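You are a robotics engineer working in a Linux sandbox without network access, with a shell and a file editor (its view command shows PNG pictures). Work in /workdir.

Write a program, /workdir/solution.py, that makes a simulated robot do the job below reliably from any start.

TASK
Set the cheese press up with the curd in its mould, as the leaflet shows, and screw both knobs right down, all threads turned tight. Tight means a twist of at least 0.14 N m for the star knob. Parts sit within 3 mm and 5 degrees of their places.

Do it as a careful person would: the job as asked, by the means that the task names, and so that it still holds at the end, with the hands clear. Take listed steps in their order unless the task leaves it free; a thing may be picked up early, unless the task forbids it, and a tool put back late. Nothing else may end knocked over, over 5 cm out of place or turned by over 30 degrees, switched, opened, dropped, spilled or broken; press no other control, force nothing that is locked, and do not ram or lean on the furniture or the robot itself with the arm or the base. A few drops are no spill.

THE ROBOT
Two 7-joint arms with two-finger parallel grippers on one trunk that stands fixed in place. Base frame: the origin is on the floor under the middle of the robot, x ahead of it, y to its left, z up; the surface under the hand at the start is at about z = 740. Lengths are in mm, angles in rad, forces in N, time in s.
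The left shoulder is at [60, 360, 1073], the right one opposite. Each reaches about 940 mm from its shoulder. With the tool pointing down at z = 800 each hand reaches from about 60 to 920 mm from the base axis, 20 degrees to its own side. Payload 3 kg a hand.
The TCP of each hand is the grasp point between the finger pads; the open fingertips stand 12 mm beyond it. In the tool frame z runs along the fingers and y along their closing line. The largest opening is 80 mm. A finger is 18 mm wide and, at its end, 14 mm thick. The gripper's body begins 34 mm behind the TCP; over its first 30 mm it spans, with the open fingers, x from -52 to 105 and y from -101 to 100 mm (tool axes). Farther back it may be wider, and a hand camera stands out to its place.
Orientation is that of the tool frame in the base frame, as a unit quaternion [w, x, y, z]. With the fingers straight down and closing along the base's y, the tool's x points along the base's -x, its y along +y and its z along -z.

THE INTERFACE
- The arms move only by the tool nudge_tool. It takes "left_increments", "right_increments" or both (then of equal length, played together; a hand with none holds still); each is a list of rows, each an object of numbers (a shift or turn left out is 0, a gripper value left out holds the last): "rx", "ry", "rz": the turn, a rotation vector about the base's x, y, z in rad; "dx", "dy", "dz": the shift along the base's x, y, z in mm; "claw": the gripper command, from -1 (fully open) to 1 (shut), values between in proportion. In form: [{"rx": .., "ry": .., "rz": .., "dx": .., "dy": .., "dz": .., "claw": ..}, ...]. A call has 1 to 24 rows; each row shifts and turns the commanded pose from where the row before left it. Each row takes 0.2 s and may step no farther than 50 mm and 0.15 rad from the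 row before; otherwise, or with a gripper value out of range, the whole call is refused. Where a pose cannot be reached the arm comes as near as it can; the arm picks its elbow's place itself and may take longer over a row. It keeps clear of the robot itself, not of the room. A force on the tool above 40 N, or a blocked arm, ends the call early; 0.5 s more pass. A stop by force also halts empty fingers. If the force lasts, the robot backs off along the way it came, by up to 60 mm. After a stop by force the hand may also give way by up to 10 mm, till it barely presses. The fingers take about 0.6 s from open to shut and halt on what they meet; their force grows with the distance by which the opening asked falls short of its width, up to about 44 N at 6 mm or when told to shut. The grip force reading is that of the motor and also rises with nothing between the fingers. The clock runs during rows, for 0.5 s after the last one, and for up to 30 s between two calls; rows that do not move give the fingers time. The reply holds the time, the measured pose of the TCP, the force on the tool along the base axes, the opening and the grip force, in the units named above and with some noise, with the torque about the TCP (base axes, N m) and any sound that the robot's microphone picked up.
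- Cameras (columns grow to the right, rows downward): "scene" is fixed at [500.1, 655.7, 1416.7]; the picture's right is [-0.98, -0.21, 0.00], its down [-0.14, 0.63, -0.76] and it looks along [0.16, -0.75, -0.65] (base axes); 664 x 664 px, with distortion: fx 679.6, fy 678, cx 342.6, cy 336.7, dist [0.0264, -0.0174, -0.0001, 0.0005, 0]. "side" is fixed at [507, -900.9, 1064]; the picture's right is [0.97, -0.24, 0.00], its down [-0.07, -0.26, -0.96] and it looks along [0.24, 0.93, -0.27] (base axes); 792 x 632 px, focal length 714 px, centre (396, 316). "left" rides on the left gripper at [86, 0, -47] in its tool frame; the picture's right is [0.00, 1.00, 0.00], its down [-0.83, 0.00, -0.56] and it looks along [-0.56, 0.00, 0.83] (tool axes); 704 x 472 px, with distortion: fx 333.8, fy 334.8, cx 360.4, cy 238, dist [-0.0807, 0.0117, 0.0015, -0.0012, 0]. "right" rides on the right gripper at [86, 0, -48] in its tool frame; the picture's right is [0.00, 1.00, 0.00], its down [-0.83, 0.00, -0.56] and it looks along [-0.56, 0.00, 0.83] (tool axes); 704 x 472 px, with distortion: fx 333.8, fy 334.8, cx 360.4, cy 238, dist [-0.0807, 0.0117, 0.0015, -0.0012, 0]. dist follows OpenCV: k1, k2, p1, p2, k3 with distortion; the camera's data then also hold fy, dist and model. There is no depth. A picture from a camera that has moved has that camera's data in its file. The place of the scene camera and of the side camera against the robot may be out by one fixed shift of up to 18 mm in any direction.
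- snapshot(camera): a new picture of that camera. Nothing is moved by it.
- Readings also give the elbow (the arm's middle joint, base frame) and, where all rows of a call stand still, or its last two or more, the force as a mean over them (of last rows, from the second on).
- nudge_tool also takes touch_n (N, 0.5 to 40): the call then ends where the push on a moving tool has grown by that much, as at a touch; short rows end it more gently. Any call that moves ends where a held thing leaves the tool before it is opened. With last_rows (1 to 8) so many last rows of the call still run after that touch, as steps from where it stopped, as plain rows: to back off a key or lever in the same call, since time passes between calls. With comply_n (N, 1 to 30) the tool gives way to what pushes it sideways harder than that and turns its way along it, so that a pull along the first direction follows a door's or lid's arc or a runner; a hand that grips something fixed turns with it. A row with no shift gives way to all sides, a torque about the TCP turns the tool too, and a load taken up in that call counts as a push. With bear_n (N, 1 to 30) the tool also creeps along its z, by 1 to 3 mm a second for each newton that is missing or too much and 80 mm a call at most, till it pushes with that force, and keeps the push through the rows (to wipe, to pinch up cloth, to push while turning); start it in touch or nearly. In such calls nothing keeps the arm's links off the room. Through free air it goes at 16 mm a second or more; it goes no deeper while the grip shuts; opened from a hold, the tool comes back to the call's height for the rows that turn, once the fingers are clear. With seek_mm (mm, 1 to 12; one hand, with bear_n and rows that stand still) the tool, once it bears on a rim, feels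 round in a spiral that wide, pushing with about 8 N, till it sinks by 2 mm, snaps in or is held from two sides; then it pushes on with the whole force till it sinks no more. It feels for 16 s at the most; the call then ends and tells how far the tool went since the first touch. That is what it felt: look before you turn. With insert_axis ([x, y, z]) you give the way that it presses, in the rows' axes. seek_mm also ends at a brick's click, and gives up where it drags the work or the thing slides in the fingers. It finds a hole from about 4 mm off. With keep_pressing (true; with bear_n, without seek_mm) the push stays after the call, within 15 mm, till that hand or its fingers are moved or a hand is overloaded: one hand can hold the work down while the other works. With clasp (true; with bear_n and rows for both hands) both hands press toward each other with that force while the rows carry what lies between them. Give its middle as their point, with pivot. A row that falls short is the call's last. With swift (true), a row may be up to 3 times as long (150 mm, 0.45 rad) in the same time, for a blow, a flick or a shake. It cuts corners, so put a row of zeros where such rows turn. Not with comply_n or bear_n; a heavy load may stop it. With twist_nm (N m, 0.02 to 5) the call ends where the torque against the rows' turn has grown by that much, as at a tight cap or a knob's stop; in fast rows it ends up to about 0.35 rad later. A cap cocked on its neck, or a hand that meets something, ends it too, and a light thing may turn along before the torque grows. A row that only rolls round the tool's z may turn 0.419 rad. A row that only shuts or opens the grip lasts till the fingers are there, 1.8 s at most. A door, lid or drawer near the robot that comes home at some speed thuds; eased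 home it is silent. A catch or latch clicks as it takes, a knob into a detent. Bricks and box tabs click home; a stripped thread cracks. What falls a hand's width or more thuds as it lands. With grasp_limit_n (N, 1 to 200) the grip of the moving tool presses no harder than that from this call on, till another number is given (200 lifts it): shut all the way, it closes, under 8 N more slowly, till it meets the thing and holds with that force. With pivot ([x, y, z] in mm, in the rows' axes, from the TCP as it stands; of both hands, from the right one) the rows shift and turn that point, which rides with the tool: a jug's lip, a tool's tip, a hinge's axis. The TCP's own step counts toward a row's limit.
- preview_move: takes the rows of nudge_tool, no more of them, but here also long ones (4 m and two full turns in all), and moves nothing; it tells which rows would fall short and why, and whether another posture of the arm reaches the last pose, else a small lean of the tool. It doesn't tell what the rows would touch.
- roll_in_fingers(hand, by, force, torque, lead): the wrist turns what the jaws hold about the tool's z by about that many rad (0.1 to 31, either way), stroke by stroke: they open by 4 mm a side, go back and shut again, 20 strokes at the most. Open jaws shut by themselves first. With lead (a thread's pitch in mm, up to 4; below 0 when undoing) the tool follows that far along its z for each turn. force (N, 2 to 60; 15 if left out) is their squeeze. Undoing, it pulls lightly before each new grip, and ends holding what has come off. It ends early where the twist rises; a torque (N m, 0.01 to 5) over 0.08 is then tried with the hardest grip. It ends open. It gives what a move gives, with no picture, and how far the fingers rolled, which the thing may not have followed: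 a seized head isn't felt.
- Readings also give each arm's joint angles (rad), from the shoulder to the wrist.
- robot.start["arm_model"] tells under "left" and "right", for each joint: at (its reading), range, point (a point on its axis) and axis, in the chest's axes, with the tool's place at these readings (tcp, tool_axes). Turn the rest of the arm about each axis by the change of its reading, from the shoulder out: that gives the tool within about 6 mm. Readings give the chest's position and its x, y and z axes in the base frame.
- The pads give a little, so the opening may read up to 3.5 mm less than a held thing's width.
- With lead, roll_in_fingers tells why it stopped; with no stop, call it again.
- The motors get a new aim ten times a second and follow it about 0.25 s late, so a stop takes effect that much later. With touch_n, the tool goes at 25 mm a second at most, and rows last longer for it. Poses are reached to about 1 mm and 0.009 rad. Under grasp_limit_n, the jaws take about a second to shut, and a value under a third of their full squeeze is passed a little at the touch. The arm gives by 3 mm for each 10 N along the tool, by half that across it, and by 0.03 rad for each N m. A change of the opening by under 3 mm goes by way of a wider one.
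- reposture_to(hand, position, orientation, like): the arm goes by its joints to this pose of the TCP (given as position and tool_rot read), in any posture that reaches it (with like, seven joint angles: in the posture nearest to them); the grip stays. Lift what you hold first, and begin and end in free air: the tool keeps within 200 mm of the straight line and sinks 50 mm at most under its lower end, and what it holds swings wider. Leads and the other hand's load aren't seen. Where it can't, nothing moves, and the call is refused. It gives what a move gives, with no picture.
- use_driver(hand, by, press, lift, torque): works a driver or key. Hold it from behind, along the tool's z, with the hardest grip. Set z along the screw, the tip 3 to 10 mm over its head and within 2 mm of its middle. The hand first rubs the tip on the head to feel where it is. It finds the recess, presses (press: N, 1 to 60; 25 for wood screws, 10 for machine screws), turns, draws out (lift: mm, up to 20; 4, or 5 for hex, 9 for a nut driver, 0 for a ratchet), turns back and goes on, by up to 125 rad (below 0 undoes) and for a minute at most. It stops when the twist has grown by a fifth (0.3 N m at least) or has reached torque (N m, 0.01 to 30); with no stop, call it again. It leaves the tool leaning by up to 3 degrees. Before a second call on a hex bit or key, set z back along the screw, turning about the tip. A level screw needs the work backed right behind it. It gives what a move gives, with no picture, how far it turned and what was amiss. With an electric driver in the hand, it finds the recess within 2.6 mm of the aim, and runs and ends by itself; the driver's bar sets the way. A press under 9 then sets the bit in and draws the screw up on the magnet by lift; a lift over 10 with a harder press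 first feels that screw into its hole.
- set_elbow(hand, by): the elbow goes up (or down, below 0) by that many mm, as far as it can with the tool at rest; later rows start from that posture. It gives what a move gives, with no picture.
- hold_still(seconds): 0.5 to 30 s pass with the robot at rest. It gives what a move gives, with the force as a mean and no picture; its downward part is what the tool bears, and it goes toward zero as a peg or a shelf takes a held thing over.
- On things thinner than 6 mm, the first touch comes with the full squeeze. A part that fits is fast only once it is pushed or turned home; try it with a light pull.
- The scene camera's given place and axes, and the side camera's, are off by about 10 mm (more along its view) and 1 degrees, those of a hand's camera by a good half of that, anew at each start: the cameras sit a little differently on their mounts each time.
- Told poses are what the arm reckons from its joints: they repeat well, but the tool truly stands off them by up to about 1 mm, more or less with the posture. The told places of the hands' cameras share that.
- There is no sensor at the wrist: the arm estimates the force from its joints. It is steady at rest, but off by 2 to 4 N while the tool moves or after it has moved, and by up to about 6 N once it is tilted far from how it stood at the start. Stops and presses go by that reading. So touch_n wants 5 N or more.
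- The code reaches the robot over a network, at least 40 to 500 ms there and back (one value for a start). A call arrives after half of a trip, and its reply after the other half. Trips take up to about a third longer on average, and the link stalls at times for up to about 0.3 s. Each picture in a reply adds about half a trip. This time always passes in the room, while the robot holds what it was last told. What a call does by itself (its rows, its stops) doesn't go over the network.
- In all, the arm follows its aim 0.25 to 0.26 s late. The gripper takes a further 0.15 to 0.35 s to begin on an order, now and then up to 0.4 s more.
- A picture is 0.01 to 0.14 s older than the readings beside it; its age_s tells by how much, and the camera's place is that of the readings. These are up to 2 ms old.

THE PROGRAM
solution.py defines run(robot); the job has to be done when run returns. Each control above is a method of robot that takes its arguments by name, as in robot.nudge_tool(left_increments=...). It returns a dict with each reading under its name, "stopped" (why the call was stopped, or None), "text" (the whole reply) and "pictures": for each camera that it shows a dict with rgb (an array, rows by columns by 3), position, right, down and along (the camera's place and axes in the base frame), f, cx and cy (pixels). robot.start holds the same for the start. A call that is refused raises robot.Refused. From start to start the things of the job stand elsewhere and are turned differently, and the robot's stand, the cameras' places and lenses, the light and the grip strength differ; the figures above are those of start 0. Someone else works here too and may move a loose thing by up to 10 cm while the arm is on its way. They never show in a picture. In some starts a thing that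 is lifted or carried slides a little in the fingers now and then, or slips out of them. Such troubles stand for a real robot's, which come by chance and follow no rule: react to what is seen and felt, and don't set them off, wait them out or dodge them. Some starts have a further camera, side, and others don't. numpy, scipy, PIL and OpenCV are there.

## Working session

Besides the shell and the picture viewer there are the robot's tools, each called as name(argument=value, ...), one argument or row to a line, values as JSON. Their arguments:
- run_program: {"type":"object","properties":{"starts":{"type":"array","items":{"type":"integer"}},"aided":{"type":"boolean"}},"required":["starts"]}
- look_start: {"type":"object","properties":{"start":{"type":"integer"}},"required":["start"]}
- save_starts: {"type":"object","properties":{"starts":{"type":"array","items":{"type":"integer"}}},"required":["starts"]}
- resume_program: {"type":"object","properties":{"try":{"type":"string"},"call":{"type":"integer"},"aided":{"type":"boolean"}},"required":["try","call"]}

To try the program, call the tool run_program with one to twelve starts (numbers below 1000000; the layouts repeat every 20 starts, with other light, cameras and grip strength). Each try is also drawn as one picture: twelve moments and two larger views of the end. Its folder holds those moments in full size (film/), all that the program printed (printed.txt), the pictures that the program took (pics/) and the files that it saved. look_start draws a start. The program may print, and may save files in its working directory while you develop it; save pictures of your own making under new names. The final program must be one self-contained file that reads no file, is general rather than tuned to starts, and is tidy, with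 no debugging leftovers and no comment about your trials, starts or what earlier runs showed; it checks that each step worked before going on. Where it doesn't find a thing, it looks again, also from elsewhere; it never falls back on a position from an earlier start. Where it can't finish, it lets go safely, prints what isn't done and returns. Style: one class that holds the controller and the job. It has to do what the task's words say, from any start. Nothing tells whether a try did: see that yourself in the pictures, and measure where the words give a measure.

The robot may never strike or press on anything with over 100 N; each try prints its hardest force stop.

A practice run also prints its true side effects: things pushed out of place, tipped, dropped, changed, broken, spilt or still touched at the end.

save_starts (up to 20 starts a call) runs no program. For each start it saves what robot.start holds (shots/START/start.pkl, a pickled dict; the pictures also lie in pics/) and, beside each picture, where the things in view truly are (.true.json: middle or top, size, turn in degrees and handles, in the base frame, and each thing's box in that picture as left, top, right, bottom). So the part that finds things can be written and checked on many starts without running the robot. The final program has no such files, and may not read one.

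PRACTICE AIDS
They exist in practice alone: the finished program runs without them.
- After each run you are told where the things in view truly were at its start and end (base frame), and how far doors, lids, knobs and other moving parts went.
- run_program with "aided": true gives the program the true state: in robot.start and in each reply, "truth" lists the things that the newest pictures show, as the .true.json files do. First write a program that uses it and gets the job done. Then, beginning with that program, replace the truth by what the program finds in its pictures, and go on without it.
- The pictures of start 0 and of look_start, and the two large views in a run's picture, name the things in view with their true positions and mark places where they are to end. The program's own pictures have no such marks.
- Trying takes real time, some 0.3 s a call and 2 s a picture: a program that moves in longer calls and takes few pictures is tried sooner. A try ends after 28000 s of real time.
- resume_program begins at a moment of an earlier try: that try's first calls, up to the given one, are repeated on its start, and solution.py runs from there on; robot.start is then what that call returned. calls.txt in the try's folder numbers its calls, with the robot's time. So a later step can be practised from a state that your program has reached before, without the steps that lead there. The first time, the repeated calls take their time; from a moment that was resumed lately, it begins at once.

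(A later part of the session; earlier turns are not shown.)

```bash
cd /workdir && cat src/e_plan.py | sed -n 1,330p
```

```text
# ---------------------------------------------------------------- reach, clearance, grips and paths

SHOULDERS = {"left": np.array([60.0, 360.0, 1073.0]), "right": np.array([60.0, -360.0, 1073.0])}
SIDES = {"left": 1, "right": -1}
DOWN = turn(math.pi * Y)
UPPER_ARM, LOWER_ARM, LONGEST_STRETCH = 326.6, 392.8, 716.5
ROLL_RANGE = (-3.648, 2.077)
MAP_CORNER, MAP_SIZE = np.array([380, -800]), np.array([820, 1600])
MARGINS = (2, 4, 7, 11, 17, 26, 40)


def lattice(xs, ys, zs):
    return np.array(list(itertools.product(xs, ys, zs)), float)


# Points on the hand's body in the tool's frame: palm, flanks, the box, the camera, its stalk and the last link.
HAND = np.vstack([
    lattice(steps(-32, 32, 11), steps(-101, 101, 11), [-34]), lattice([-32, 32], steps(-101, 101, 11), [-56, -80, -102]),
    lattice(steps(-32, 32, 11), [-101, 101], [-100]), lattice([-25, 25], steps(-97, 75, 12), [-124, -147]),
    lattice([-52, -42], steps(-20, 20, 11), [-39, -60, -82]), lattice(steps(73, 106, 11), steps(-17, 17, 12), [-36, -75]),
    lattice(steps(40, 68, 10), [-8, 8], [-52, -85]), *[circle(49, -z, gap=13)[:, :3] for z in (100, 130, 160, 190)]])
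# Points on the wrist, from its middle: toward the hand, along the tool, and toward the arm's inner side.
WRIST = np.vstack([*[circle(52, z, gap=14)[:, :3] for z in steps(-56, 114, 15)], circle(40, 130, gap=14)[:, :3],
                   lattice([20, 35, 50], [52], steps(-48, 48, 16))])
WRIST = WRIST[WRIST[:, 1] > -36]
# Points on the forearm: toward the inner side, across, and back from the wrist.
FOREARM = np.vstack([circle(54, back, inner, gap=17)[:, :3] for back in steps(35, 300, 22)
                     for inner in {max(0, 76 - 0.29 * back), 0}])


def finger_points(opening):
    """Points on the ends of the fingers and of their shoulders, in the tool's frame."""
    return np.vstack([lattice(steps(low[0], high[0], 4.5), steps(low[1], high[1], 4.7), [high[2]])
                      for low, high in fingers(opening).boxes])


def corner(a, b, opposite):
    """The angle between two sides of a triangle."""
    return np.arccos(np.clip((a ** 2 + b ** 2 - opposite ** 2) / (2 * a * b), -1, 1))


def posture(hand, tools):
    """How an arm stands, elbow up, for each of these tool poses."""
    axis = tools[:, :3, 2]
    hub = tools[:, :3, 3] - 207 * axis - SHOULDERS[hand]
    forearm = unit(unit(hub) - 0.5 * Z)
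    for _ in range(4):
        ahead = unit(forearm - (forearm * axis).sum(1, keepdims=True) * axis)
        wrist = hub - 88 * ahead
        stretch = np.linalg.norm(wrist, axis=1, keepdims=True)
        slope = np.arcsin(wrist[:, 2:] / stretch) - corner(stretch, LOWER_ARM, UPPER_ARM) - 0.212
        forearm = np.cos(slope) * unit(wrist * (1, 1, 0)) + np.sin(slope) * Z
    roll = SIDES[hand] * np.arctan2(-(ahead * tools[:, :3, 1]).sum(1), -(ahead * tools[:, :3, 0]).sum(1))
    roll = np.where(roll > sum(ROLL_RANGE) / 2 + math.pi, roll - 2 * math.pi, roll)
    elbow_hinge, wrist_hinge = unit(np.cross(Z, wrist)), np.cross(ahead, axis)
    twist = np.arctan2((np.cross(wrist_hinge, elbow_hinge) * forearm).sum(1), (wrist_hinge * elbow_hinge).sum(1))
    return Record(wrist=wrist + SHOULDERS[hand], stretch=stretch[:, 0], ahead=ahead, forearm=forearm, roll=roll,
                  inner=-SIDES[hand] * wrist_hinge, twist=SIDES[hand] * twist,
                  flex=np.arccos(np.clip((forearm * axis).sum(1), -1, 1)))


def joint_angles(hand, tool):
    """The angles of that posture for one tool pose."""
    arm, side = posture(hand, tool[None]), SIDES[hand]
    wrist, stretch = arm.wrist[0] - SHOULDERS[hand], arm.stretch[0]
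    angles = (-side * math.atan2(wrist[1], wrist[0]), angle_between(Z, wrist) - corner(stretch, UPPER_ARM, LOWER_ARM) - 0.255,
              0, math.pi + 0.467 - corner(UPPER_ARM, LOWER_ARM, stretch), arm.twist[0], arm.flex[0], arm.roll[0])
    return [float(angle) for angle in angles]


def strain(hand, tools, slack=0.0):
    """A cost for each tool pose: low well within reach, endless beyond it or over at the other arm's side."""
    arm = posture(hand, tools)
    spare = np.minimum(arm.roll - ROLL_RANGE[0], ROLL_RANGE[1] - arm.roll)
    lean = np.arccos(np.clip(-tools[:, 2, 2], -1, 1))
    cost = (np.maximum(arm.stretch - 675, 0) / 20) ** 2 + 4 * np.maximum(0.5 - spare, 0) + 0.6 * (lean / 0.35) ** 2
    fine = ((arm.stretch < LONGEST_STRETCH + slack) & (np.minimum(spare, arm.flex - 0.1) > 0.2 - 0.03 * slack)
            & (np.abs(arm.twist) < 1.3 + 0.06 * slack) & (lean < 1.0 + 0.03 * slack) & (tools[:, 1, 3] * SIDES[hand] > -260 - 3 * slack))
    return np.where(fine, cost + 0.05 * np.abs(arm.roll) + 4 * np.maximum(np.abs(arm.twist) - 0.8, 0), math.inf)


def map_cells(points):
    cells = np.clip((points[..., :2] - MAP_CORNER + 0.5).astype(np.int32), 0, MAP_SIZE - 1)
    return cells[..., 0] * MAP_SIZE[1] + cells[..., 1]


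def relief(things, snags=(), slack=0.0):
    """The scene to plan in: a height map of the things for each margin by which they are widened, the frame that
    leads into the maps, the tool poses that went wrong before, and the slack by which limits may be passed."""
    heights = np.full(MAP_SIZE.prod(), TABLE, np.float32)
    for thing in things:
        points = carry(thing.pose, SHAPES[thing.kind].skin)
        np.maximum.at(heights, map_cells(points), points[:, 2].astype(np.float32))
    maps = [heights.reshape(MAP_SIZE)]
    for growth in np.diff(MARGINS, prepend=0):
        maps.append(cv2.dilate(maps[-1], cv2.getStructuringElement(cv2.MORPH_ELLIPSE, (2 * growth + 1,) * 2)))
    return Record(maps=[heights.ravel() for heights in maps[1:]], frame=shift(), snags=snags, slack=slack)


def spread_out(tools, points):
    return points.astype(np.float32) @ tools[:, :3, :3].transpose(0, 2, 1).astype(np.float32) + tools[:, None, :3, 3]


def rises(scene, hand, tools, opening, load=None):
    """How far each tool pose would have to rise for the arm to clear everything, by ever wider margins."""
    arm = posture(hand, tools)
    wrists, forearms = tools.copy(), tools.copy()
    wrists[:, :3] = np.stack([arm.ahead, tools[:, :3, 2], arm.inner, arm.wrist], 2)
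    forearms[:, :3] = np.stack([arm.inner, np.cross(arm.forearm, arm.inner), -arm.forearm, arm.wrist], 2)
    tools, wrists, forearms = scene.frame @ tools, scene.frame @ wrists, scene.frame @ forearms
    groups = [(spread_out(tools, finger_points(opening)), 1.0, (0, 1, 2, 4)), (spread_out(tools, HAND), 4.0, (2, 3, 4, 5)),
              (spread_out(wrists, WRIST), 6.0, (4, 5, 6, 6)), (spread_out(forearms, FOREARM), 6.0, (5, 5, 6, 6))]
    if load is not None:
        groups.append((spread_out(tools, load), 1.0, (0, 1, 2, 4)))
    needs = []
    for points, gap, levels in groups:
        cells = map_cells(points)
        needs.append([(scene.maps[level][cells] - points[..., 2]).max(1) + gap for level in levels])
    return np.max(needs, 0)


def raised(tools, heights):
    tools = np.array(tools)
    tools[..., 2, 3] += heights
    return tools


def judge(scene, hand, tools, opening, give, per_mm, headroom):
    """The cost of each tool pose and the rise that it needs, of which give is allowed.
    The arm must also reach the pose raised by the headroom."""
    cost = np.maximum(strain(hand, tools, scene.slack), strain(hand, raised(tools, headroom), scene.slack))
    rise, fine = np.zeros(len(tools)), np.flatnonzero(np.isfinite(cost))
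    for some in np.array_split(fine, len(fine) // 400 + 1) if len(fine) else ():
        needs = np.maximum(rises(scene, hand, tools[some], opening)[:3], 0)
        options = per_mm * needs + 1.5 * (needs[:, None] < needs - 0.5).sum(1) + np.maximum(needs - give, 0)
        options[needs > give + scene.slack] = math.inf
        rise[some] = np.take_along_axis(needs, options.argmin(0)[None], 0)[0]
        cost[some] += options.min(0)
    for snag in scene.snags:
        near = np.linalg.norm((tools - snag)[:, :2, 3], axis=1) < 25
        cost += 6 * (near & (np.linalg.norm((tools - snag)[:, :3, :3], axis=(1, 2)) < 0.6))
    return cost, rise


def handling(width, tips, give, seat, entry, drop=1.0, force=200.0, support="base"):
    """width: between the pads. tips: how far the fingertips stay over the part's underside; give: how much more they may.
    seat, entry: that underside's height over the base's, when home and when it first meets the press.
    drop: how far it may slide home after it is let go. support: what it is centred on."""
    return Record(width=width, tips=tips, give=give, seat=seat, entry=entry, drop=drop, force=force, support=support)


HANDLING = {
    "tray": handling(3, 4.5, 1, 23.8, 31),
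    "mould": handling(64, 36, 7, 27.2, 33.5, support="tray"),
    "curd": handling(54, 24, 3, 27.2, 91.2, 52, 5.0, support="mould"),
    "follower": handling(16, 12, 7, 75.7, 91.2, 8, support="mould"),
    "pusher": handling(35.6, 17, 7, 83.1, 103.3, 8, support="follower"),
    "oak bar": handling(40, 3, 7, 118.4, ROD_TOP, 52),
    "spring": handling(15.6, 14, 7, 136.3, ROD_TOP, 22),
    "red bar": handling(24, 1.5, 5, 166.4, ROD_TOP, 14),
    "collar": handling(22, 1.5, 3, 178.1, ROD_TOP, 6),
    "knob": handling(34, 4.5, 7, 196.7, ROD_TOP),
}
KNOB_DOWN, PITCH, LOBE = 189.3, 1.25, math.pi / 3


def grip_pose(tips, lean):
    """The tool leaning about its closing line, its fingers' lowest point at height tips, its pads on the z axis."""
    pose = turn(lean * Y) @ DOWN
    lowest = carry(pose, finger_points(0))[:, 2].min()
    pads = carry(pose, (float(np.clip(-9 * lean, -4, 4)), 0, 7))
    return shift(-pads[0], 0, tips - lowest) @ pose


def grips_for(kind):
    """The ways to hold a part, as tool poses in its frame; their costs; whether each is central enough to fit it;
    and the turns about its axis that leave the part the same."""
    tips, found = HANDLING[kind].tips, []
    if kind == "tray":
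        for angle, side, lean, shallow in itertools.product(range(-60, 241, 10), (-1, 1), range(-30, 31, 10), (0, 3, 6)):
            site = turn(angle * DEG * Z) @ shift(50.5) @ turn(side * math.pi / 2 * Z)
            found.append((site @ grip_pose(tips + shallow, lean * DEG), 0.3 * shallow + abs(lean) / 30, True))
        turns = FULL_CIRCLE[:1]
    elif kind in BARS:
        for along, lean in itertools.product(range(-72, 73, 6), range(-36, 37, 6)):
            found.append((shift(along) @ grip_pose(tips, lean * DEG), (along / 35) ** 2, abs(along) < 50))
        turns = FULL_CIRCLE[::18]
    else:
        found = [(grip_pose(tips, lean * DEG), 0.0, True) for lean in range(-42, 43, 6)]
        turns = FULL_CIRCLE
    poses, costs, central = (np.array(column) for column in zip(*found))
    camera_low = np.maximum(-poses[:, 2, 0], 0)
    alone = Record(kind=kind, pose=shift(780, 360, TABLE))
    opening = min(80, HANDLING[kind].width + (14 if kind == "tray" else 30))
    free = rises(relief([alone]), "left", alone.pose @ poses, opening)[0] < 0.5
    return Record(poses=poses[free], costs=(costs + (10 if kind in ("spring", "tray") else 2) * camera_low)[free],
                  central=central[free], turns=turns)


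GRIPS = {kind: grips_for(kind) for kind in PARTS}


def judge_turns(scene, hand, poses, grips, *limits):
    """The tool poses that hold a part at each of these poses with each grip, and their costs and rises."""
    tools = poses[:, None] @ grips[None]
    costs, needs = (values.reshape(tools.shape[:2]) for values in judge(scene, hand, tools.reshape(-1, 4, 4), *limits))
    return Record(tools=tools, costs=costs, rises=needs)


def best_turns(*choices):
    """For each grip, the cheapest of those."""
    found = judge_turns(*choices)
    best = found.costs.argmin(0), np.arange(found.costs.shape[1])
    return Record(tools=found.tools[best], costs=found.costs[best], rises=found.rises[best])


def picks(scene, hand, kind, pose):
    """For each grip, the best way to take a part at this pose, with the fingers wide open or else less so."""
    how, best = HANDLING[kind], None
    poses = pose @ GRIPS[kind].turns[::6 if kind == "knob" else 1]
    for gap, extra in ((14 if kind == "tray" else 30 if kind in BARS else 20, 0.0), (9, 1.0)):
        opening = min(80, how.width + gap)
        found = best_turns(scene, hand, poses, GRIPS[kind].poses, opening, how.give, 0.5, 60)
        found.costs, found.openings = found.costs + extra + GRIPS[kind].costs, np.full(len(found.costs), opening)
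        best = best or found
        better = found.costs < best.costs
        for key, values in vars(found).items():
            getattr(best, key)[better] = values[better]
    return best


def seatings(scene, hand, kind, seat, grips=None):
    """For each of these grips, or else of all, the best way to let a part go at its seat in the press."""
    how = HANDLING[kind]
    found = best_turns(scene, hand, seat @ GRIPS[kind].turns, GRIPS[kind].poses if grips is None else grips,
                       how.width + 7, how.drop, 0.06, how.entry - how.seat + 14)
    if grips is None:
        found.costs[~GRIPS[kind].central] = math.inf
    return found


def set_downs(scene, hand, kind, spot, grips, width=None, drop=2.5):
    """For each grip, the best way to set a part down on a free spot."""
    opening = min(80, (width or HANDLING[kind].width) + 12)
    return best_turns(scene, hand, spot @ GRIPS[kind].turns, grips, opening, drop, 0.5, 60)


def plan_strokes(scene, pose):
    """The hand and the grip that turn a knob at this pose best, and the headings between which its strokes run."""
    best, grips = Record(cost=math.inf), GRIPS["knob"].poses
    for hand in SIDES:
        costs = judge_turns(scene, hand, shift(*pose[:3, 3]) @ FULL_CIRCLE, grips, 48, 0.5, 0, 45).costs + GRIPS["knob"].costs
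        for lobes in (1, 2):
            worst = np.max([np.roll(costs, -k, 0) for k in range(6 * lobes + 1)], 0) + 6 / lobes
            low, grip = np.unravel_index(worst.argmin(), worst.shape)
            if worst[low, grip] < best.cost:
                best = Record(cost=worst[low, grip], hand=hand, grip=grips[grip], low=low * 10 * DEG,
                              high=low * 10 * DEG + lobes * LOBE)
    return best


def bare_ground(views, things):
    """A map of where the views show the bare table, or a board or a part lies."""
    seen = 0
    for view in views:
        image, weight = from_above(view, TABLE)
        seen = np.maximum(seen, likeness(log_colour(image) - view.table, "table") * (weight > 0.05))
    to_map = np.float32([[0, CELL, AREA[2] - MAP_CORNER[1]], [CELL, 0, AREA[0] - MAP_CORNER[0]]])
    bare = cv2.warpAffine(np.uint8(cv2.blur(seen, (5, 5)) > 0.25), to_map, tuple(int(n) for n in MAP_SIZE[::-1]))
    bare.ravel()[relief(things).maps[0] > TABLE + 1] = 1
    return cv2.morphologyEx(bare, cv2.MORPH_CLOSE, np.ones((15, 15), np.uint8)).ravel() > 0


def footprint(kind):
    skin = SHAPES[kind].skin
    return skin[::len(skin) // 300] * (1, 1, 0)


def free_spots(scene, kind, things, bare):
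    """Poses at which a part would stand level on bare ground, with room round it."""
    outline, spots = footprint(kind), []
    angles = range(0, 360, 30) if kind == "tray" else range(0, 180, 15) if kind in BARS else [0]
    for x, y in itertools.product(range(570, 800, 20), range(-560, 561, 20)):
        ground = ground_under(np.array([[x, y, TABLE]]), things)[0]
        if ground > TABLE + 10 or scene.maps[5][map_cells(np.array([x, y]))] > ground + 1.5:
            continue
        for angle in angles:
            pose = shift(x, y, ground) @ turn(angle * DEG * Z)
            cells = map_cells(carry(pose, outline))
            if (scene.maps[4][cells].max() < ground + 1.5 and bare[cells].mean() > 0.97
                    and ground_under(carry(pose, 1.1 * outline), things).min() == ground):
                spots.append(pose)
    return spots


def cheapest(taking, leaving):
    """The cheapest hand and grip, given each hand's ways to take a part and to leave it."""
    hand = min(taking, key=lambda hand: (taking[hand].costs + leaving[hand].costs).min())
    costs, take = taking[hand].costs + leaving[hand].costs, taking[hand]
    k = costs.argmin()
    return Record(cost=costs[k], hand=hand, tool=raised(take.tools[k], take.rises[k]), opening=take.openings[k],
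                  grip=k, spot=None, stance=shift(), width=None)


def plan_move(part, seat, others, bare, snags):
    """How to take a part: straight to its seat or, where that is much easier, first to a free spot."""
    kind, grips = part.kind, GRIPS[part.kind]
    scene, without = relief([part, *others], snags), relief(others, snags)
    taking = {hand: picks(scene, hand, kind, part.pose) for hand in SIDES}
    seating = {hand: seatings(without, hand, kind, seat) for hand in SIDES}
    best = cheapest(taking, seating)
    first = min(taking, key=lambda hand: taking[hand].costs.min())
    least = taking[first].costs.min() + min((ways.costs + grips.costs).min() for ways in seating.values())
    if best.cost < 7 or best.cost <= least + 6:
        return best

    def rough_cost(spot):
        def reach(hand, ways):
            some = np.argsort(ways.costs)[:3]
            tools = spot @ grips.turns[::len(grips.turns) // 6 + 1, None] @ grips.poses[some]
            return min(50, (strain(hand, tools.reshape(-1, 4, 4)).reshape(-1, 3) + ways.costs[some]).min())
        return (np.linalg.norm((spot - part.pose)[:2, 3]) / 300 + reach(first, taking[first])
                + min(reach(hand, seating[hand]) for hand in SIDES))

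    for tried, spot in enumerate(sorted(free_spots(without, kind, others, bare), key=rough_cost)[:180:3]):
        if tried >= 12 and np.isfinite(best.cost):
            break
        leg = cheapest({first: taking[first]}, {first: set_downs(without, first, kind, spot, grips.poses)})
```

```bash
cd /workdir && cat src/e_plan.py | sed -n 330,620p
```

```text
        leg = cheapest({first: taking[first]}, {first: set_downs(without, first, kind, spot, grips.poses)})
        if leg.cost + 4 < best.cost:
            leg.cost += 4 + cheapest({hand: picks(without, hand, kind, spot) for hand in SIDES}, seating).cost
            if leg.cost < best.cost:
                best, leg.spot = leg, spot
    return best


def plan_clearing(parts, centres, things, bare, snags):
    """How to take one of these parts that lies close to the centres to a free spot well away; None if none does."""
    def distance(pose):
        return min(np.linalg.norm((pose - centre)[:2, 3]) for centre in centres)

    for part in sorted((part for part in parts if distance(part.pose) < 210), key=lambda part: distance(part.pose)):
        kind, others = part.kind, [thing for thing in things if thing is not part]
        scene, without = relief(things, snags), relief(others, snags)
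        taking = {hand: picks(scene, hand, kind, part.pose) for hand in SIDES}
        spots = [spot for spot in free_spots(without, kind, others, bare) if distance(spot) > 270 and spot[0, 3] < 740]
        for spot in sorted(spots, key=lambda spot: np.linalg.norm((spot - part.pose)[:2, 3]))[:60:3]:
            plan = cheapest(taking, {hand: set_downs(without, hand, kind, spot, GRIPS[kind].poses) for hand in SIDES})
            if plan.cost < 16:
                plan.part, plan.spot = part, spot
                return plan
    return None


def rim_grips(part):
    """Tool poses that hold a fallen part across its widest rim, with the closing line level."""
    shape, found = SHAPES[part.kind], []
    rim = shape.skin[np.linalg.norm(shape.skin[:, :2], axis=1) > 0.95 * shape.radius, 2]
    lowest, inset = carry(part.pose, shape.skin)[:, 2].min(), min(6, np.ptp(rim) / 2)
    sides = part.pose @ FULL_CIRCLE[::3]
    for side in sides[np.abs(sides[:, 2, 1]) < 0.3]:
        for along, lean in itertools.product(np.unique(steps(rim.min() + inset, rim.max() - inset, 12)), range(-48, 49, 8)):
            x, y, z = carry(part.pose, along * Z)
            facing = turn(math.atan2(-side[0, 1], side[1, 1]) * Z)
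            found.append(shift(x, y, lowest) @ facing @ grip_pose(max(1.5, z - lowest - 8), lean * DEG))
    return np.array(found)


def plan_righting(part, others, bare, snags):
    """How to take a fallen part and tip it, so that it comes to stand, or to lie more nearly so, or at least handier."""
    kind, width, tools = part.kind, 2 * SHAPES[part.kind].radius, rim_grips(part)
    scene, without, now = relief([part, *others], snags), relief(others, snags), way_of(kind, part.pose)
    aims = [(way.tip + share * way.basin, 6 * share ** 2 + 10 * math.sqrt(way.tip))
            for way in RESTS[kind] if way.tip < now.tip for share in (0, 0.35, 0.7, 1)]
    aims += [(math.pi - tip, cost) for tip, cost in aims if kind in EITHER_WAY_UP] + [(now.tip, 45)]
    options = []
    for tool, (tip, cost), sign in itertools.product(tools, aims, (-1, 1)):
        angle = sign * tip - math.atan2(part.pose[:3, 2] @ np.cross(tool[:3, 1], Z), part.pose[2, 2])
        if (turn(angle * tool[:3, 1]) @ tool)[2, 2] < -0.55:
            options.append((tool, stance(kind, turn(angle * tool[:3, 1]) @ part.pose), cost))
    tools, stances, extra = (np.array(column) for column in zip(*options))
    opening, taking, best = min(80, width + 14), {}, Record(cost=math.inf)
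    for hand in SIDES:
        costs, needs = judge(scene, hand, tools, opening, 2, 1.0, 60)
        taking[hand] = Record(tools=tools, costs=costs + extra, rises=needs, openings=np.full(len(tools), opening))
    spots = [spot for spot in free_spots(without, "mould" if width > 30 else "pusher", others, bare) if spot[0, 3] > 600]
    spots, grips = sorted(spots, key=lambda spot: np.linalg.norm((spot - part.pose)[:2, 3])), stances @ inverse(part.pose) @ tools
    for spot in spots[::len(spots) // 24 + 1]:
        plan = cheapest(taking, {hand: set_downs(without, hand, kind, spot, grips, width) for hand in SIDES})
        if plan.cost < best.cost - 1.5:
            best, plan.spot, plan.stance, plan.width = plan, spot, stances[plan.grip], width
    return best


def moved(things, change):
    return [Record(kind=thing.kind, pose=change @ thing.pose) for thing in things]


def pick_cost(part, others, snags):
    scene = relief([part, *others], snags)
    if way_of(part.kind, part.pose).tip:
        steep = [tool for tool in rim_grips(part) if tool[2, 2] > -0.93]
        return min(judge(scene, hand, np.array(steep), 2 * SHAPES[part.kind].radius + 14, 2, 1.0, 60)[0].min() for hand in SIDES)
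    return min(picks(scene, hand, part.kind, part.pose).costs.min() for hand in SIDES)


def best_hold(scene, path, tools, opening):
    """The cost, the hand and the one of these tool poses that go along with a path of changes best."""
    best = Record(cost=math.inf)
    for hand in SIDES:
        some = tools[np.isfinite(strain(hand, tools) + strain(hand, path[-1] @ tools))]
        if len(some):
            costs = judge_turns(scene, hand, np.array(path[:0:-3] + path[:1]), some, opening, 0, 0, 45).costs.max(0)
            if costs.min() < best.cost:
                best = Record(cost=costs.min(), hand=hand, tool=some[costs.argmin()], opening=opening, path=path)
    return best


def slides(part, others, bare):
    """The paths, in small steps, along which a part can slide without meeting anything."""
    scene, outline = relief(others), carry(part.pose, footprint(part.kind))
    paths, seen = [[shift()]], {(0, 0)}
    for path in paths:
        ground = ground_under(carry(path[-1], outline), others).max()
        for step in ((-1, 0), (0, -1), (0, 1), (-1, -1), (-1, 1)) if len(path) < 32 else ():
            place = tuple(np.rint(path[-1][:2, 3] / 10) + step)
            change = shift(*np.multiply(place, 10))
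            cells = map_cells(carry(change, outline))
            if (place not in seen and bare[cells].mean() > 0.75
                    and scene.maps[min(len(path) - 1, 1)][cells].max() < ground + 1.5):
                seen.add(place)
                paths.append([*path, change])
    return paths[1:]


# Where the fingertips press on the flat parts to draw them along.
PRESS_POINTS = {"tray": circle(43, 13, gap=22)[:, :3], "oak bar": lattice(steps(-84, 84, 28), [0], [17.7]),
                "red bar": lattice(steps(-84, 84, 28), [0], [11.7])}


def presses_on(points):
    """Tool poses that put the fingertips on these points."""
    leans = (FULL_CIRCLE[::2, None] @ np.array([grip_pose(0, lean * DEG) for lean in range(0, 55, 6)])).reshape(-1, 4, 4)
    return np.vstack([shift(*point) @ leans for point in points])


def plan_toppling(bar, others, snags):
    """How to pull over a bar that stands on its edge: by pressing on it and drawing the fingertips toward free ground."""
    (_, (_, half, thickness)), = SHAPES[bar.kind].boxes
    scene, skin, plans = relief(others, snags), carry(bar.pose, SHAPES[bar.kind].skin), []
    presses = presses_on(carry(bar.pose, PRESS_POINTS[bar.kind] - thickness / 2 * Z) + half * Z)
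    for side in (-1, 1):
        path = [shift(*side * length * bar.pose[:3, 2] * (1, 1, 0)) for length in steps(0, 2.5 * half, 10)]
        plans.append(best_hold(scene, path, presses, 4))
        plans[-1].cost += scene.maps[1][map_cells(carry(path[-1], skin))].max()
    return min(plans, key=lambda plan: plan.cost)


def plan_drag(part, others, bare, snags):
    """How to draw a flat part along the ground, by pressing on it, toward a place where it is easier to take;
    None if there is no way."""
    kind, scene, grips = part.kind, relief(others, snags), GRIPS[part.kind]
    presses = presses_on(carry(part.pose, PRESS_POINTS[kind]))
    level = shift(*part.pose[:3, 3]) @ turn(heading(part.pose) * Z) @ grips.turns[:, None] @ grips.poses[::2]

    def rough_cost(path):
        costs = np.minimum(*(strain(hand, path[-1] @ level.reshape(-1, 4, 4)) for hand in SIDES))
        return (costs.reshape(level.shape[:2]) + grips.costs[::2]).min() + len(path) / 6

    def cost(path):
        there = Record(kind=kind, pose=resting(kind, RESTS[kind][0], path[-1] @ part.pose, others, (0, 0)))
        return pick_cost(there, others, snags) + len(path) / 6

    limit = min(pick_cost(part, others, snags), 30) - 10
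    paths = sorted(slides(part, others, bare), key=rough_cost)[:40:2] if limit > 0 else []
    for path in itertools.takewhile(lambda path: cost(path) < limit, sorted(paths, key=cost)):
        for end in range(len(path), min(len(path) - 1, 4), -3):
            hold = best_hold(scene, path[:end], presses, 4)
            if hold.cost < 16:
                return hold
    return None


def trailing(base, x, bearing):
    """How the base moves, step by step, while its rod at x is drawn at this bearing and its other end trails."""
    rod, outward = carry(base, (x, 0, 0)), np.sign(x) * base[:3, 0]
    pull, tail = carry(turn(bearing * Z), outward), rod - 210 * outward
    for distance in range(0, 181, 10):
        hitch = rod + distance * pull
        way = unit(hitch - tail)
        tail = hitch - 210 * way
        yield shift(*hitch) @ turn((math.atan2(way[1], way[0]) - math.atan2(outward[1], outward[0])) * Z) @ shift(*-rod)


def tows(base, rods, scene, bare):
    """Where the base gets to by one tow at these rods, then by two and by three: a list of journeys for each."""
    outline = carry(base, rectangle(109.8, 67.2, 0, 4.0)[:, :3])

    def crowding(change):
        cells = map_cells(carry(change, outline))
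        return ((scene.maps[2][cells] > TABLE + 2).sum() + 5 * (scene.maps[0][cells] > TABLE + 2).sum()
                + (~bare[cells]).sum() / 20)

    journeys, seen, allowed = [Record(change=shift(), length=0, first=None)], set(), crowding(shift()) + 1.5
    for _ in range(3):
        starts, journeys = journeys[::len(journeys) // 100 + 1], []
        for start, x, bearing in itertools.product(starts, rods, range(-120, 121, 20)):
            changes = (change @ start.change for change in trailing(start.change @ base, x, bearing * DEG))
            path = list(itertools.takewhile(lambda change: crowding(change) < allowed, changes))
            for end in range(len(path) - 1, 1, -2):
                place = tuple(np.rint(carry(path[end] @ base, lattice(RODS, [0], [0]))[:, :2].ravel() / 16))
                if place not in seen:
                    seen.add(place)
                    journeys.append(Record(change=path[end], length=start.length + 100 + 10 * end,
                                           first=start.first or Record(x=x, path=path[:end + 1])))
        yield journeys


def plan_tow(press, rods, part, seat, others, bare, snags):
    """How to begin drawing the press by these rods to where the part is easier to take and to fit
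    and the knobs are easier to turn; None if there is no such place."""
    base, scene, alone, kind = press[0].pose, relief([part, *others], snags), relief(press), part.kind
    opening, takes = min(80, HANDLING[kind].width + 9), {}
    tools = (part.pose @ GRIPS[kind].turns[:, None] @ GRIPS[kind].poses).reshape(-1, 4, 4)
    tools = rim_grips(part) if way_of(kind, part.pose).tip else tools
    for hand in SIDES:
        costs = judge(scene, hand, tools, opening, 4, 0.5, 60)[0]
        takes[hand] = tools[np.argsort(costs)[:min(24, np.isfinite(costs).sum())]]

    def rough_cost(journey):
        alone.frame = inverse(journey.change)
        taking = [judge(alone, hand, tools, opening, 4, 0.5, 0)[0].min() for hand, tools in takes.items() if len(tools)]
        far = [min(np.linalg.norm(carry(journey.change @ base, (x, 0, 0))[:2] - shoulder[:2])
                   for shoulder in SHOULDERS.values()) for x in RODS]
        return min([30, *taking]) + np.maximum(np.subtract(far, 760), 0).sum() / 15 + journey.length / 100

    def hardship(change):
        things = [*moved(press, change), *others]
        around = relief(things, snags)
        costs = [pick_cost(part, things, snags),
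                 min(seatings(around, hand, kind, change @ seat).costs.min() for hand in SIDES)]
        costs += [plan_strokes(around, change @ base @ shift(x, 0, KNOB_DOWN)).cost for x in rods]
        return np.minimum(costs, 40) @ (1, 1, 0.5, 0.5)[:len(costs)]

    leans = np.array([grip_pose(ROD_TOP - 16, lean * DEG) for lean in range(-12, 25, 6)])
    grips, best, limit = (FULL_CIRCLE[::3, None] @ leans).reshape(-1, 4, 4), None, hardship(shift()) - 5
    for journeys in tows(base, rods, scene, bare):
        for journey in sorted(journeys, key=rough_cost)[:30:2]:
            cost = hardship(journey.change) + journey.length / 100
            hold = best_hold(scene, journey.first.path, base @ shift(journey.first.x) @ grips, 30) if cost < limit else None
            if hold and cost + hold.cost / 4 < limit:
                best, limit, hold.x = hold, cost + hold.cost / 4, journey.first.x
        if best and limit < 22:
            break
    return best


def sweep(hand, start, goal, count):
    """Tool poses from start to goal: round the shoulder, and with a roll that the wrist's range allows."""
    ends = []
    for tool, roll in zip((start, goal), SIDES[hand] * posture(hand, np.array([start, goal])).roll):
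        x, y, z = tool[:3, 3] - SHOULDERS[hand]
        bearing = math.atan2(y, x)
        local = turn(-bearing * Z) @ tool
        lean = turn_between(-Z, local[:3, 2])
        twist = roll + wrap(heading(inverse(lean) @ local @ DOWN) - roll)
        ends.append(np.r_[bearing, math.hypot(x, y), z, twist, turn_vector(lean)])
    return np.array([shift(*SHOULDERS[hand]) @ turn(e[0] * Z) @ shift(e[1], 0, e[2]) @ turn(e[4:]) @ turn(e[3] * Z) @ DOWN
                     for e in np.linspace(*ends, count)])


def arch(heights):
    """The lowest line without a hollow that lies over these heights."""
    line_, places = np.array(heights, float), np.arange(len(heights))
    for a, b in itertools.combinations(places, 2):
        line_[a:b + 1] = np.maximum(line_[a:b + 1], np.interp(places[a:b + 1], (a, b), (heights[a], heights[b])))
    return line_


def within_reach(hand, tools, stretch=LONGEST_STRETCH):
    """The tool poses, drawn toward the shoulder where the arm would have to stretch farther than that."""
    tools = np.array(tools)
    for _ in range(3):
        excess = np.maximum(posture(hand, tools).stretch - stretch, 0)
        tools[:, :3, 3] -= excess[:, None] * unit((tools[:, :3, 3] - SHOULDERS[hand]) * (1, 1, 0))
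    return tools


def straight_up(hand, tool, height):
    """Poses from the tool's up by that height, as straight as the arm's reach allows."""
    heights = steps(0, height, 30)
    return within_reach(hand, raised([tool] * len(heights), heights), max(LONGEST_STRETCH, *posture(hand, tool[None]).stretch))


def route(scene, hand, start, goal, opening, load, floor):
    """Tool poses from over the start to over the goal, clear of everything, with nothing under the floor."""
    turning = np.ptp(posture(hand, np.array([start, goal])).roll) + angle_between(start[:3, 2], goal[:3, 2])
    tools = sweep(hand, start, goal, int(max(np.linalg.norm((goal - start)[:2, 3]) / 14, turning / 0.1)) + 2)
    lowest = finger_points(opening) if load is None else np.vstack([finger_points(opening), load])
    heights = np.full(len(tools), -math.inf)
    heights[[0, -1]] = start[2, 3], goal[2, 3]
    for _ in range(5):
        need = np.maximum(rises(scene, hand, tools, opening, load)[3] + 12, floor - spread_out(tools, lowest)[..., 2].min(1))
        need = np.pad(tools[:, 2, 3] + need, 1, "edge")
        heights = arch(np.max([heights, need[:-2], need[1:-1], need[2:]], 0))
        tools[:, 2, 3] = heights
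        if posture(hand, tools).stretch.max() < LONGEST_STRETCH + 0.5:
            break
        tools = within_reach(hand, tools)
    return tools
```

```bash
cd /workdir && ls runs/026_start137 runs/026_start137/film | head -50; sed -n 1,5p tmp/rv.py; grep -n "" runs/026_start137/log.txt | awk -F: '$1>0' | grep -nE "^\S*\[(31[0-9]|32[0-4])\]" | cut -c1-420 | head -40
```

```text
runs/026_start137:
bare.png
calls.txt
film
film.png
log.txt
looks.pkl
pics
printed.txt
solution.py

runs/026_start137/film:
00_0s.png
01_38s.png
02_99s.png
03_127s.png
04_181s.png
05_257s.png
06_361s.png
07_507s.png
08_746s.png
09_922s.png
10_1086s.png
11_1274s.png
from dev import *
import json
def load_run(run):
    d=glob.glob(f'/workdir/runs/{run}*')[0]; D=pickle.load(open(d+'/looks.pkl','rb')); D['dir']=d
    if D['bare'] is not None: D['bare']=np.unpackbits(D['bare'])[:MAP_SIZE.prod()]>0
219:219:[314]   reposture left [ 0.17  1.09  0.34  1.04 -0.56  0.45 -2.82] -> [ 0.37  1.04  0.02  1.07 -0.07  0.39 -3.06] want [ 0.38  1.05  0.    1.07 -0.05  0.39 -3.07] dt 1.4 [0.02 0.57 0.22]
220:220:[316]   ! nudge_tool stopped in row 10 (left hand): the force on the tool changed by as much as was asked; the commanded pose now lies on the row's line, as far along as the tool got [] [876.8, 32.9, 857.8] F [2.8, -2.3, 1.6] w 55.9
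221:221:[316] PRINT Setback: the left hand did not get through: stopped in row 10 (left hand): the force on the tool changed by as much as was asked; the commanded pose now lies on the row's line, as far along as the tool got
222:222:[316] == ('pusher', 0) held=False t=608.7 cpu=91
223:223:[316]     plan_move pusher left cost 20.4 lean 36 open 55.6 spot [650.  80. 740.] h0.0 t0.0
224:224:[320]   ! nudge_tool stopped in row 10 (left hand): the force on the tool changed by as much as was asked; the commanded pose now lies on the row's line, as far along as the tool got [] [875.9, 33.0, 859.8] F [0.5, 0.2, 0.1] w 55.9
225:225:[320] PRINT Setback: the left hand did not get through: stopped in row 10 (left hand): the force on the tool changed by as much as was asked; the commanded pose now lies on the row's line, as far along as the tool got
226:226:[320] == ('pusher', 0) held=False t=616.5 cpu=92
227:227:[320]     plan_move pusher left cost 26.4 lean 36 open 55.6 spot [650.  80. 740.] h0.0 t0.0
228:228:[320]     plan_tow None
229:229:[324]   ! nudge_tool stopped in row 10 (left hand): the force on the tool changed by as much as was asked; the commanded pose now lies on the row's line, as far along as the tool got [] [876.5, 32.9, 860.5] F [-0.1, -0.7, -1.0] w 55.9
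230:230:[324] PRINT Setback: the left hand did not get through: stopped in row 10 (left hand): the force on the tool changed by as much as was asked; the commanded pose now lies on the row's line, as far along as the tool got
231:231:[324] == ('pusher', 0) held=False t=643.3 cpu=113
232:232:[324]     plan_move pusher left cost 32.4 lean 36 open 55.6 spot [650.  80. 740.] h0.0 t0.0
233:233:[324]     plan_tow None
```

View /workdir/runs/026_start137/film.png

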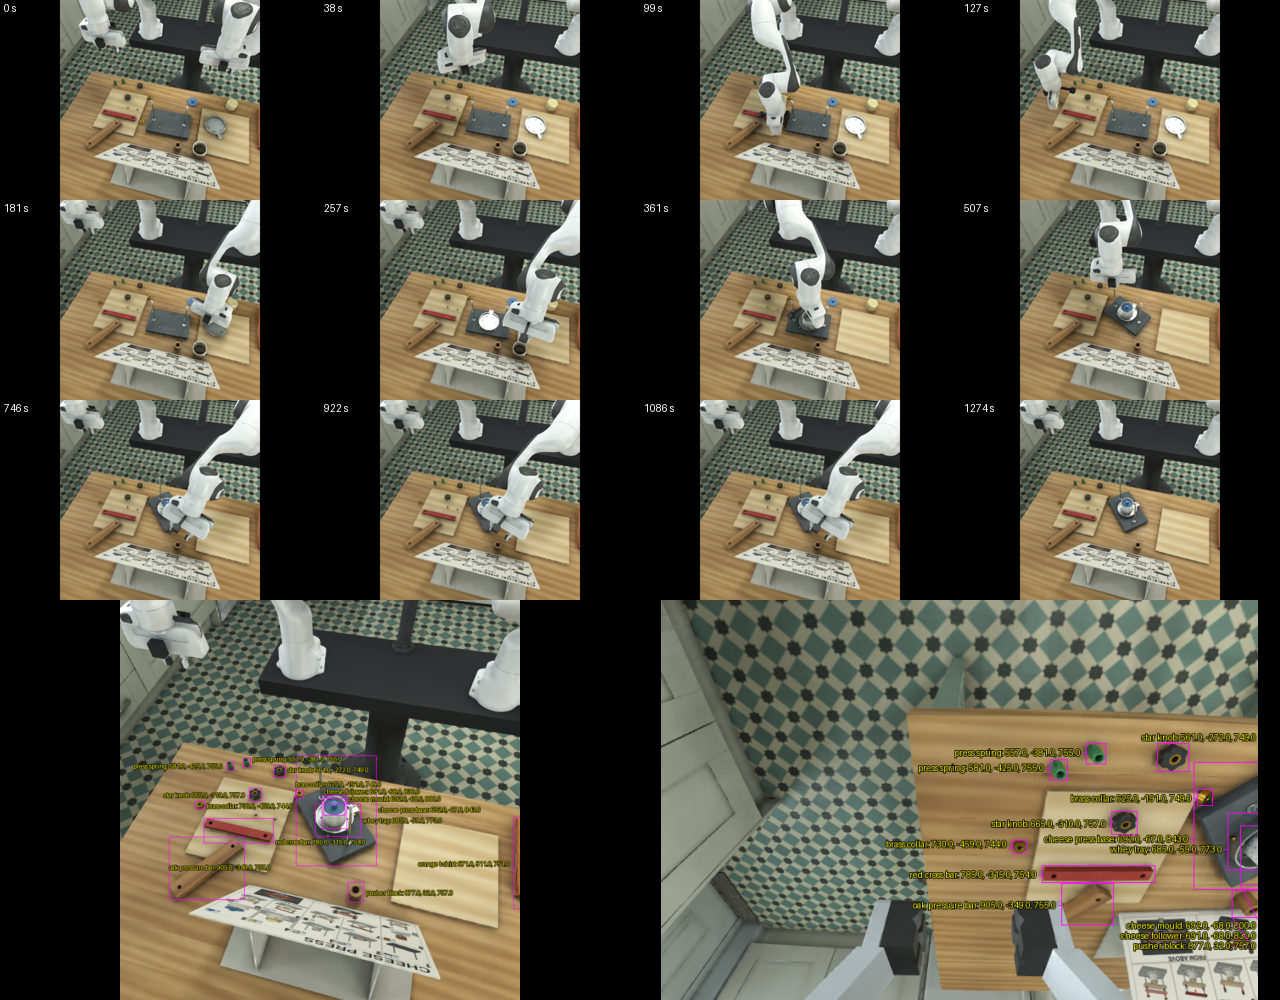

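```bash
cd /workdir && sed -n 1,60p tmp/rv.py; sed -n 150,222p runs/026_start137/log.txt | cut -c1-300; grep -n "leaflet" src/b_models.py src/d_detect.py
```

```text
from dev import *
import json
def load_run(run):
    d=glob.glob(f'/workdir/runs/{run}*')[0]; D=pickle.load(open(d+'/looks.pkl','rb')); D['dir']=d
    if D['bare'] is not None: D['bare']=np.unpackbits(D['bare'])[:MAP_SIZE.prod()]>0
    return D
def get(D,call):
    LL=[l for l in D['looks'] if 'view' in l]; k=[l['call'] for l in LL].index(call); L=LL[k]; v=Record(**L['view'])
    F=sorted([f for f in glob.glob(f"{D['dir']}/pics/*.png") if f.endswith(('left.png','right.png'))],key=lambda f:int(os.path.basename(f).split('_')[0])); f=F[len(F)-len(LL)+k]
    v.rgb=cv2.imread(f)[:,:,::-1]; im=cv2.transform(np.asarray(v.rgb,np.float32),OPPONENT); im[...,1:]=cv2.GaussianBlur(im[...,1:],(0,0),0.7); v.image=im
    return v,Record(**L['state'])
def state(D,call):
    return Record(**[l for l in D['looks'] if l['call']<=call][-1]['state'])
def items(v,S,only=None):
    back=inverse(v.camera); T=[]
    for t in S.things:
        pose=v.tool@S.held.grip if S.held and t is S.held.part else t.pose
        if only is None or t.kind in only: T.append((SHAPES[t.kind],back@pose))
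    return [(s,p,[fingers_in(v)]+[o for o in T if o[1] is not p]) for s,p in T]
def full(v,its,gamma=0.8):
    im=(255*(v.rgb[:,:,::-1]/255.)**gamma).astype(np.uint8).copy()
    for shape,pose,bl in its:
        t=trace(v,shape,pose,bl,3)
        if t is None: continue
        ok=(t.strength*np.exp(-0.5*(t.places/0.8)**2)).max(1)
        for (x,y),o in zip(t.pixels,ok): cv2.circle(im,(int(x*16),int(y*16)),12,(0,255,0) if o>0.4 else (255,0,255),-1,cv2.LINE_AA,4)
    return im[::-1,::-1]
if __name__=='__main__':
    D=load_run(sys.argv[1]); ims=[]
    for a in sys.argv[2:]:
        raw=a.endswith('r'); v,S=get(D,int(a.rstrip('r'))); ims.append(full(v,[] if raw else items(v,S)))
    grid(ims,'tmp/m1.png',min(2,len(ims)),1.0 if len(ims)<=4 else 0.75)
[216]   check_seated
[219]     fit_standing base n1 0.75 [-0.03  0.11 -0.21][0. 0. 0.]
[219]     fit_standing curd n1 0.75 [0.25 2.13 0.02][ 0.1  0.  -0. ]
[219] == ('follower', 0) held=False t=422.6 cpu=63
[219]     plan_move follower right cost 0.6 lean -6 open 36 spot None
[229]     settle follower n1 [596.   60.2 740.6] h0.0 t0.1 0.70 0.54
[229]     fit_standing follower n1 0.70 [0. 0. 0.][-0.  0.  0.]
[232]     settle follower n2 [596.1  60.3 740.3] h0.0 t0.1 0.71 0.52
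[232]     fit_standing follower n1 0.71 [-0.  0. -0.][ 0. -0. -0.]
[234]     shut w 15.1 g 30.7
[237]     fit_held follower 0.74 [-0.19 -0.17  0.4 ][ 0.3  0.  -0. ]
[237] == ('follower', 0) held=True t=456.4 cpu=65
[238]   insert
[242]     fit_held follower 0.76 [ 0.2   0.1  -0.03][-0.3  0.3  0. ]
[242]     fit_standing base n1 0.72 [-0.04  0.32  0.07][ 0.1  0.  -0.1]
[242]     fit_standing mould n1 0.61 [0.08 0.03 0.03][ 0.  0. -0.]
[245]     fit_held follower 0.75 [-0.12 -0.08 -0.01][ 0.1 -0.3 -0. ]
[245]     fit_standing base n2 0.71 [ 0.07 -0.23 -0.31][ 0. -0. -0.]
[245]     fit_standing mould n2 0.59 [-0.13  0.26  0.36][ 0.  0. -0.]
[248]     fit_held follower 0.73 [ 0.18  0.02 -0.07][ 0.1  0.2 -0. ]
[248]     fit_standing base n3 0.67 [-0.01 -0.22 -0.04][-0.1 -0.  -0. ]
[248]     fit_standing mould n3 0.60 [ 0.01  0.05 -0.08][-0.  -0.1 -0. ]
[251]     let go [-0.1  0.4 81. ] h-10.0 t0.3 F [0.7, -0.9, 0.7]
[252]   check_seated
[255]     fit_standing base n1 0.70 [-0.16  0.01  0.38][ 0. -0.  0.]
[255]     fit_standing follower n1 0.63 [-1.12  1.6   0.82][ 0.2  0.  -0. ]
[255] == ('pusher', 0) held=False t=482.8 cpu=67
[255]     plan_move pusher left cost inf lean -30 open 55.6 spot None
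[255]     plan_tow right 80.0 cost 0.0 [-57.02 -24.21   0.  ][  0.    0.  -22.5]
[255]   tow
[261]     fit_standing base n1 0.70 [ 0.14 -0.1  -0.04][-0.1  0.1 -0.2]
[261]     fit_rod_tops 0.75 [0.21 0.53 0.31][0. 0. 0.]
[261]     fit_rod_tops 0.75 [0.05 0.43 0.26][0. 0. 0.]
[263]     shut w 7.3 g 29.8
[266]   short right [-3.4 -5.2 -7.7][-0.8  0.7  0.1] goal [ 682.7 -134.   995.4] stretch [585.08] roll [0.17] q [0.367, 0.407, -0.024, 1.73, 0.003, 1.005, 0.162]
[268]     fit_standing base n1 0.35 [-1.02  3.51  0.36][-0.  0. -1.]
[268]     fit_standing base n1 0.71 [ 9.98 -0.78 -0.74][-0.1  0.  -3.4]
[268] == ('pusher', 0) held=False t=511.6 cpu=73
[268]     plan_move pusher left cost inf lean -30 open 55.6 spot None
[268]     plan_tow right 80.0 cost 0.0 [-19.36   2.31   0.  ][ 0.   0.  -7.9]
[268]   tow
[274]     fit_standing base n1 0.75 [ 0.05  0.27 -0.1 ][-0.1 -0.   0. ]
[274]     fit_rod_tops 0.72 [-0.12  0.23  0.2 ][ 0. -0. -0.]
[274]     fit_rod_tops 0.72 [-0.09  0.42  0.2 ][ 0.  0. -0.]
[276]     shut w 7.3 g 29.9
[281]     fit_standing base n1 0.73 [ 3.03 -0.58 -0.16][-0.1  0.  -1.4]
[281] == ('pusher', 0) held=False t=534.2 cpu=78
[281]     plan_move pusher left cost inf lean -30 open 55.6 spot None
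[281]     plan_tow right 80.0 cost 0.0 [-22.44  -3.68   0.  ][ 0.   0.  -6.7]
[281]   tow
[287]     fit_standing base n1 0.75 [-0.1  -0.03  0.05][-0.1  0.  -0. ]
[287]     fit_rod_tops 0.73 [0.16 0.32 0.02][-0. -0. -0.]
[287]     fit_rod_tops 0.74 [0.08 0.32 0.01][-0. -0. -0.]
[289]     shut w 7.3 g 30.2
[292]   short right [-3.3 -4.8 -6. ][-0.3  0.9  0. ] goal [ 630.3 -118.3  992.3] stretch [541.7] roll [0.06] q [0.368, 0.283, 0.03, 1.92, -0.009, 0.935, 0.061]
[294]     fit_standing base n1 0.50 [3.07 4.62 0.61][-0.  -0.   0.5]
[294]     fit_standing base n1 0.73 [ 3.14 -2.28 -0.67][-0.   0.  -2.6]
[294] == ('pusher', 0) held=False t=556.7 cpu=84
[294]     plan_move pusher left cost inf lean -30 open 55.6 spot None
[294]     plan_tow right -80.0 cost 0.1 [  6.8  -10.51   0.  ][ 0.   0.  -5.4]
[294]   tow
[300]     fit_standing base n1 0.73 [-0.18  0.28  0.25][-0.  -0.   0.1]
[300]     fit_rod_tops 0.75 [-0.22  0.02  0.14][ 0. -0.  0.]
[300]     fit_rod_tops 0.75 [-0.36  0.38  0.29][-0. -0.  0.]
[302]     shut w 7.3 g 29.8
[305]   short right [-0.8 -2.7 -0.5][ 0. -0.  0.] goal [752.  -13.9 988.5] stretch [674.23] roll [0.27] q [0.454, 0.747, 0.017, 1.199, -0.044, 1.091, 0.271]
[307]     fit_standing base n1 0.75 [0.78 3.16 0.15][-0.   0.  -0.4]
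[307] == ('pusher', 0) held=False t=580.4 cpu=89
[307]     plan_move pusher left cost 14.4 lean 36 open 55.6 spot [650.  80. 740.] h0.0 t0.0
[314]   reposture left [ 0.17  1.09  0.34  1.04 -0.56  0.45 -2.82] -> [ 0.37  1.04  0.02  1.07 -0.07  0.39 -3.06] want [ 0.38  1.05  0.    1.07 -0.05  0.39 -3.07] dt 1.4 [0.02 0.57 0.22]
[316]   ! nudge_tool stopped in row 10 (left hand): the force on the tool changed by as much as was asked; the commanded pose now lies on the row's line, as far along as the tool got [] [876.8, 32.9, 857.8] F [2.8, -2.3, 1.6] w 55.9
[316] PRINT Setback: the left hand did not get through: stopped in row 10 (left hand): the force on the tool changed by as much as was asked; the commanded pose now lies on the row's line, as far along as the tool got
[316] == ('pusher', 0) held=False t=608.7 cpu=91
src/b_models.py:142:    "leaflet": model([line((0, -218, 0), (0, 218, 0), 8.0)] + [line((0, y, 0), (200, y, 0), 8.0) for y in (-218, 218)],
src/d_detect.py:23:    "peg board": (0.19, -0.11, -0.12, 0.25), "leaflet": (0.35, -0.21, -0.33, 0.4), "table": (0.0, 0.0, 0.0, 0.35),
src/d_detect.py:58:    "leaflet": [rest(2, 21, 0.5, shift(z=2) @ turn(-57 * DEG * Y))],
src/d_detect.py:273:    if other.kind == "leaflet":
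src/d_detect.py:274:        return abs(middle[1]) < SHAPES["leaflet"].radius and middle[2] < 14
```

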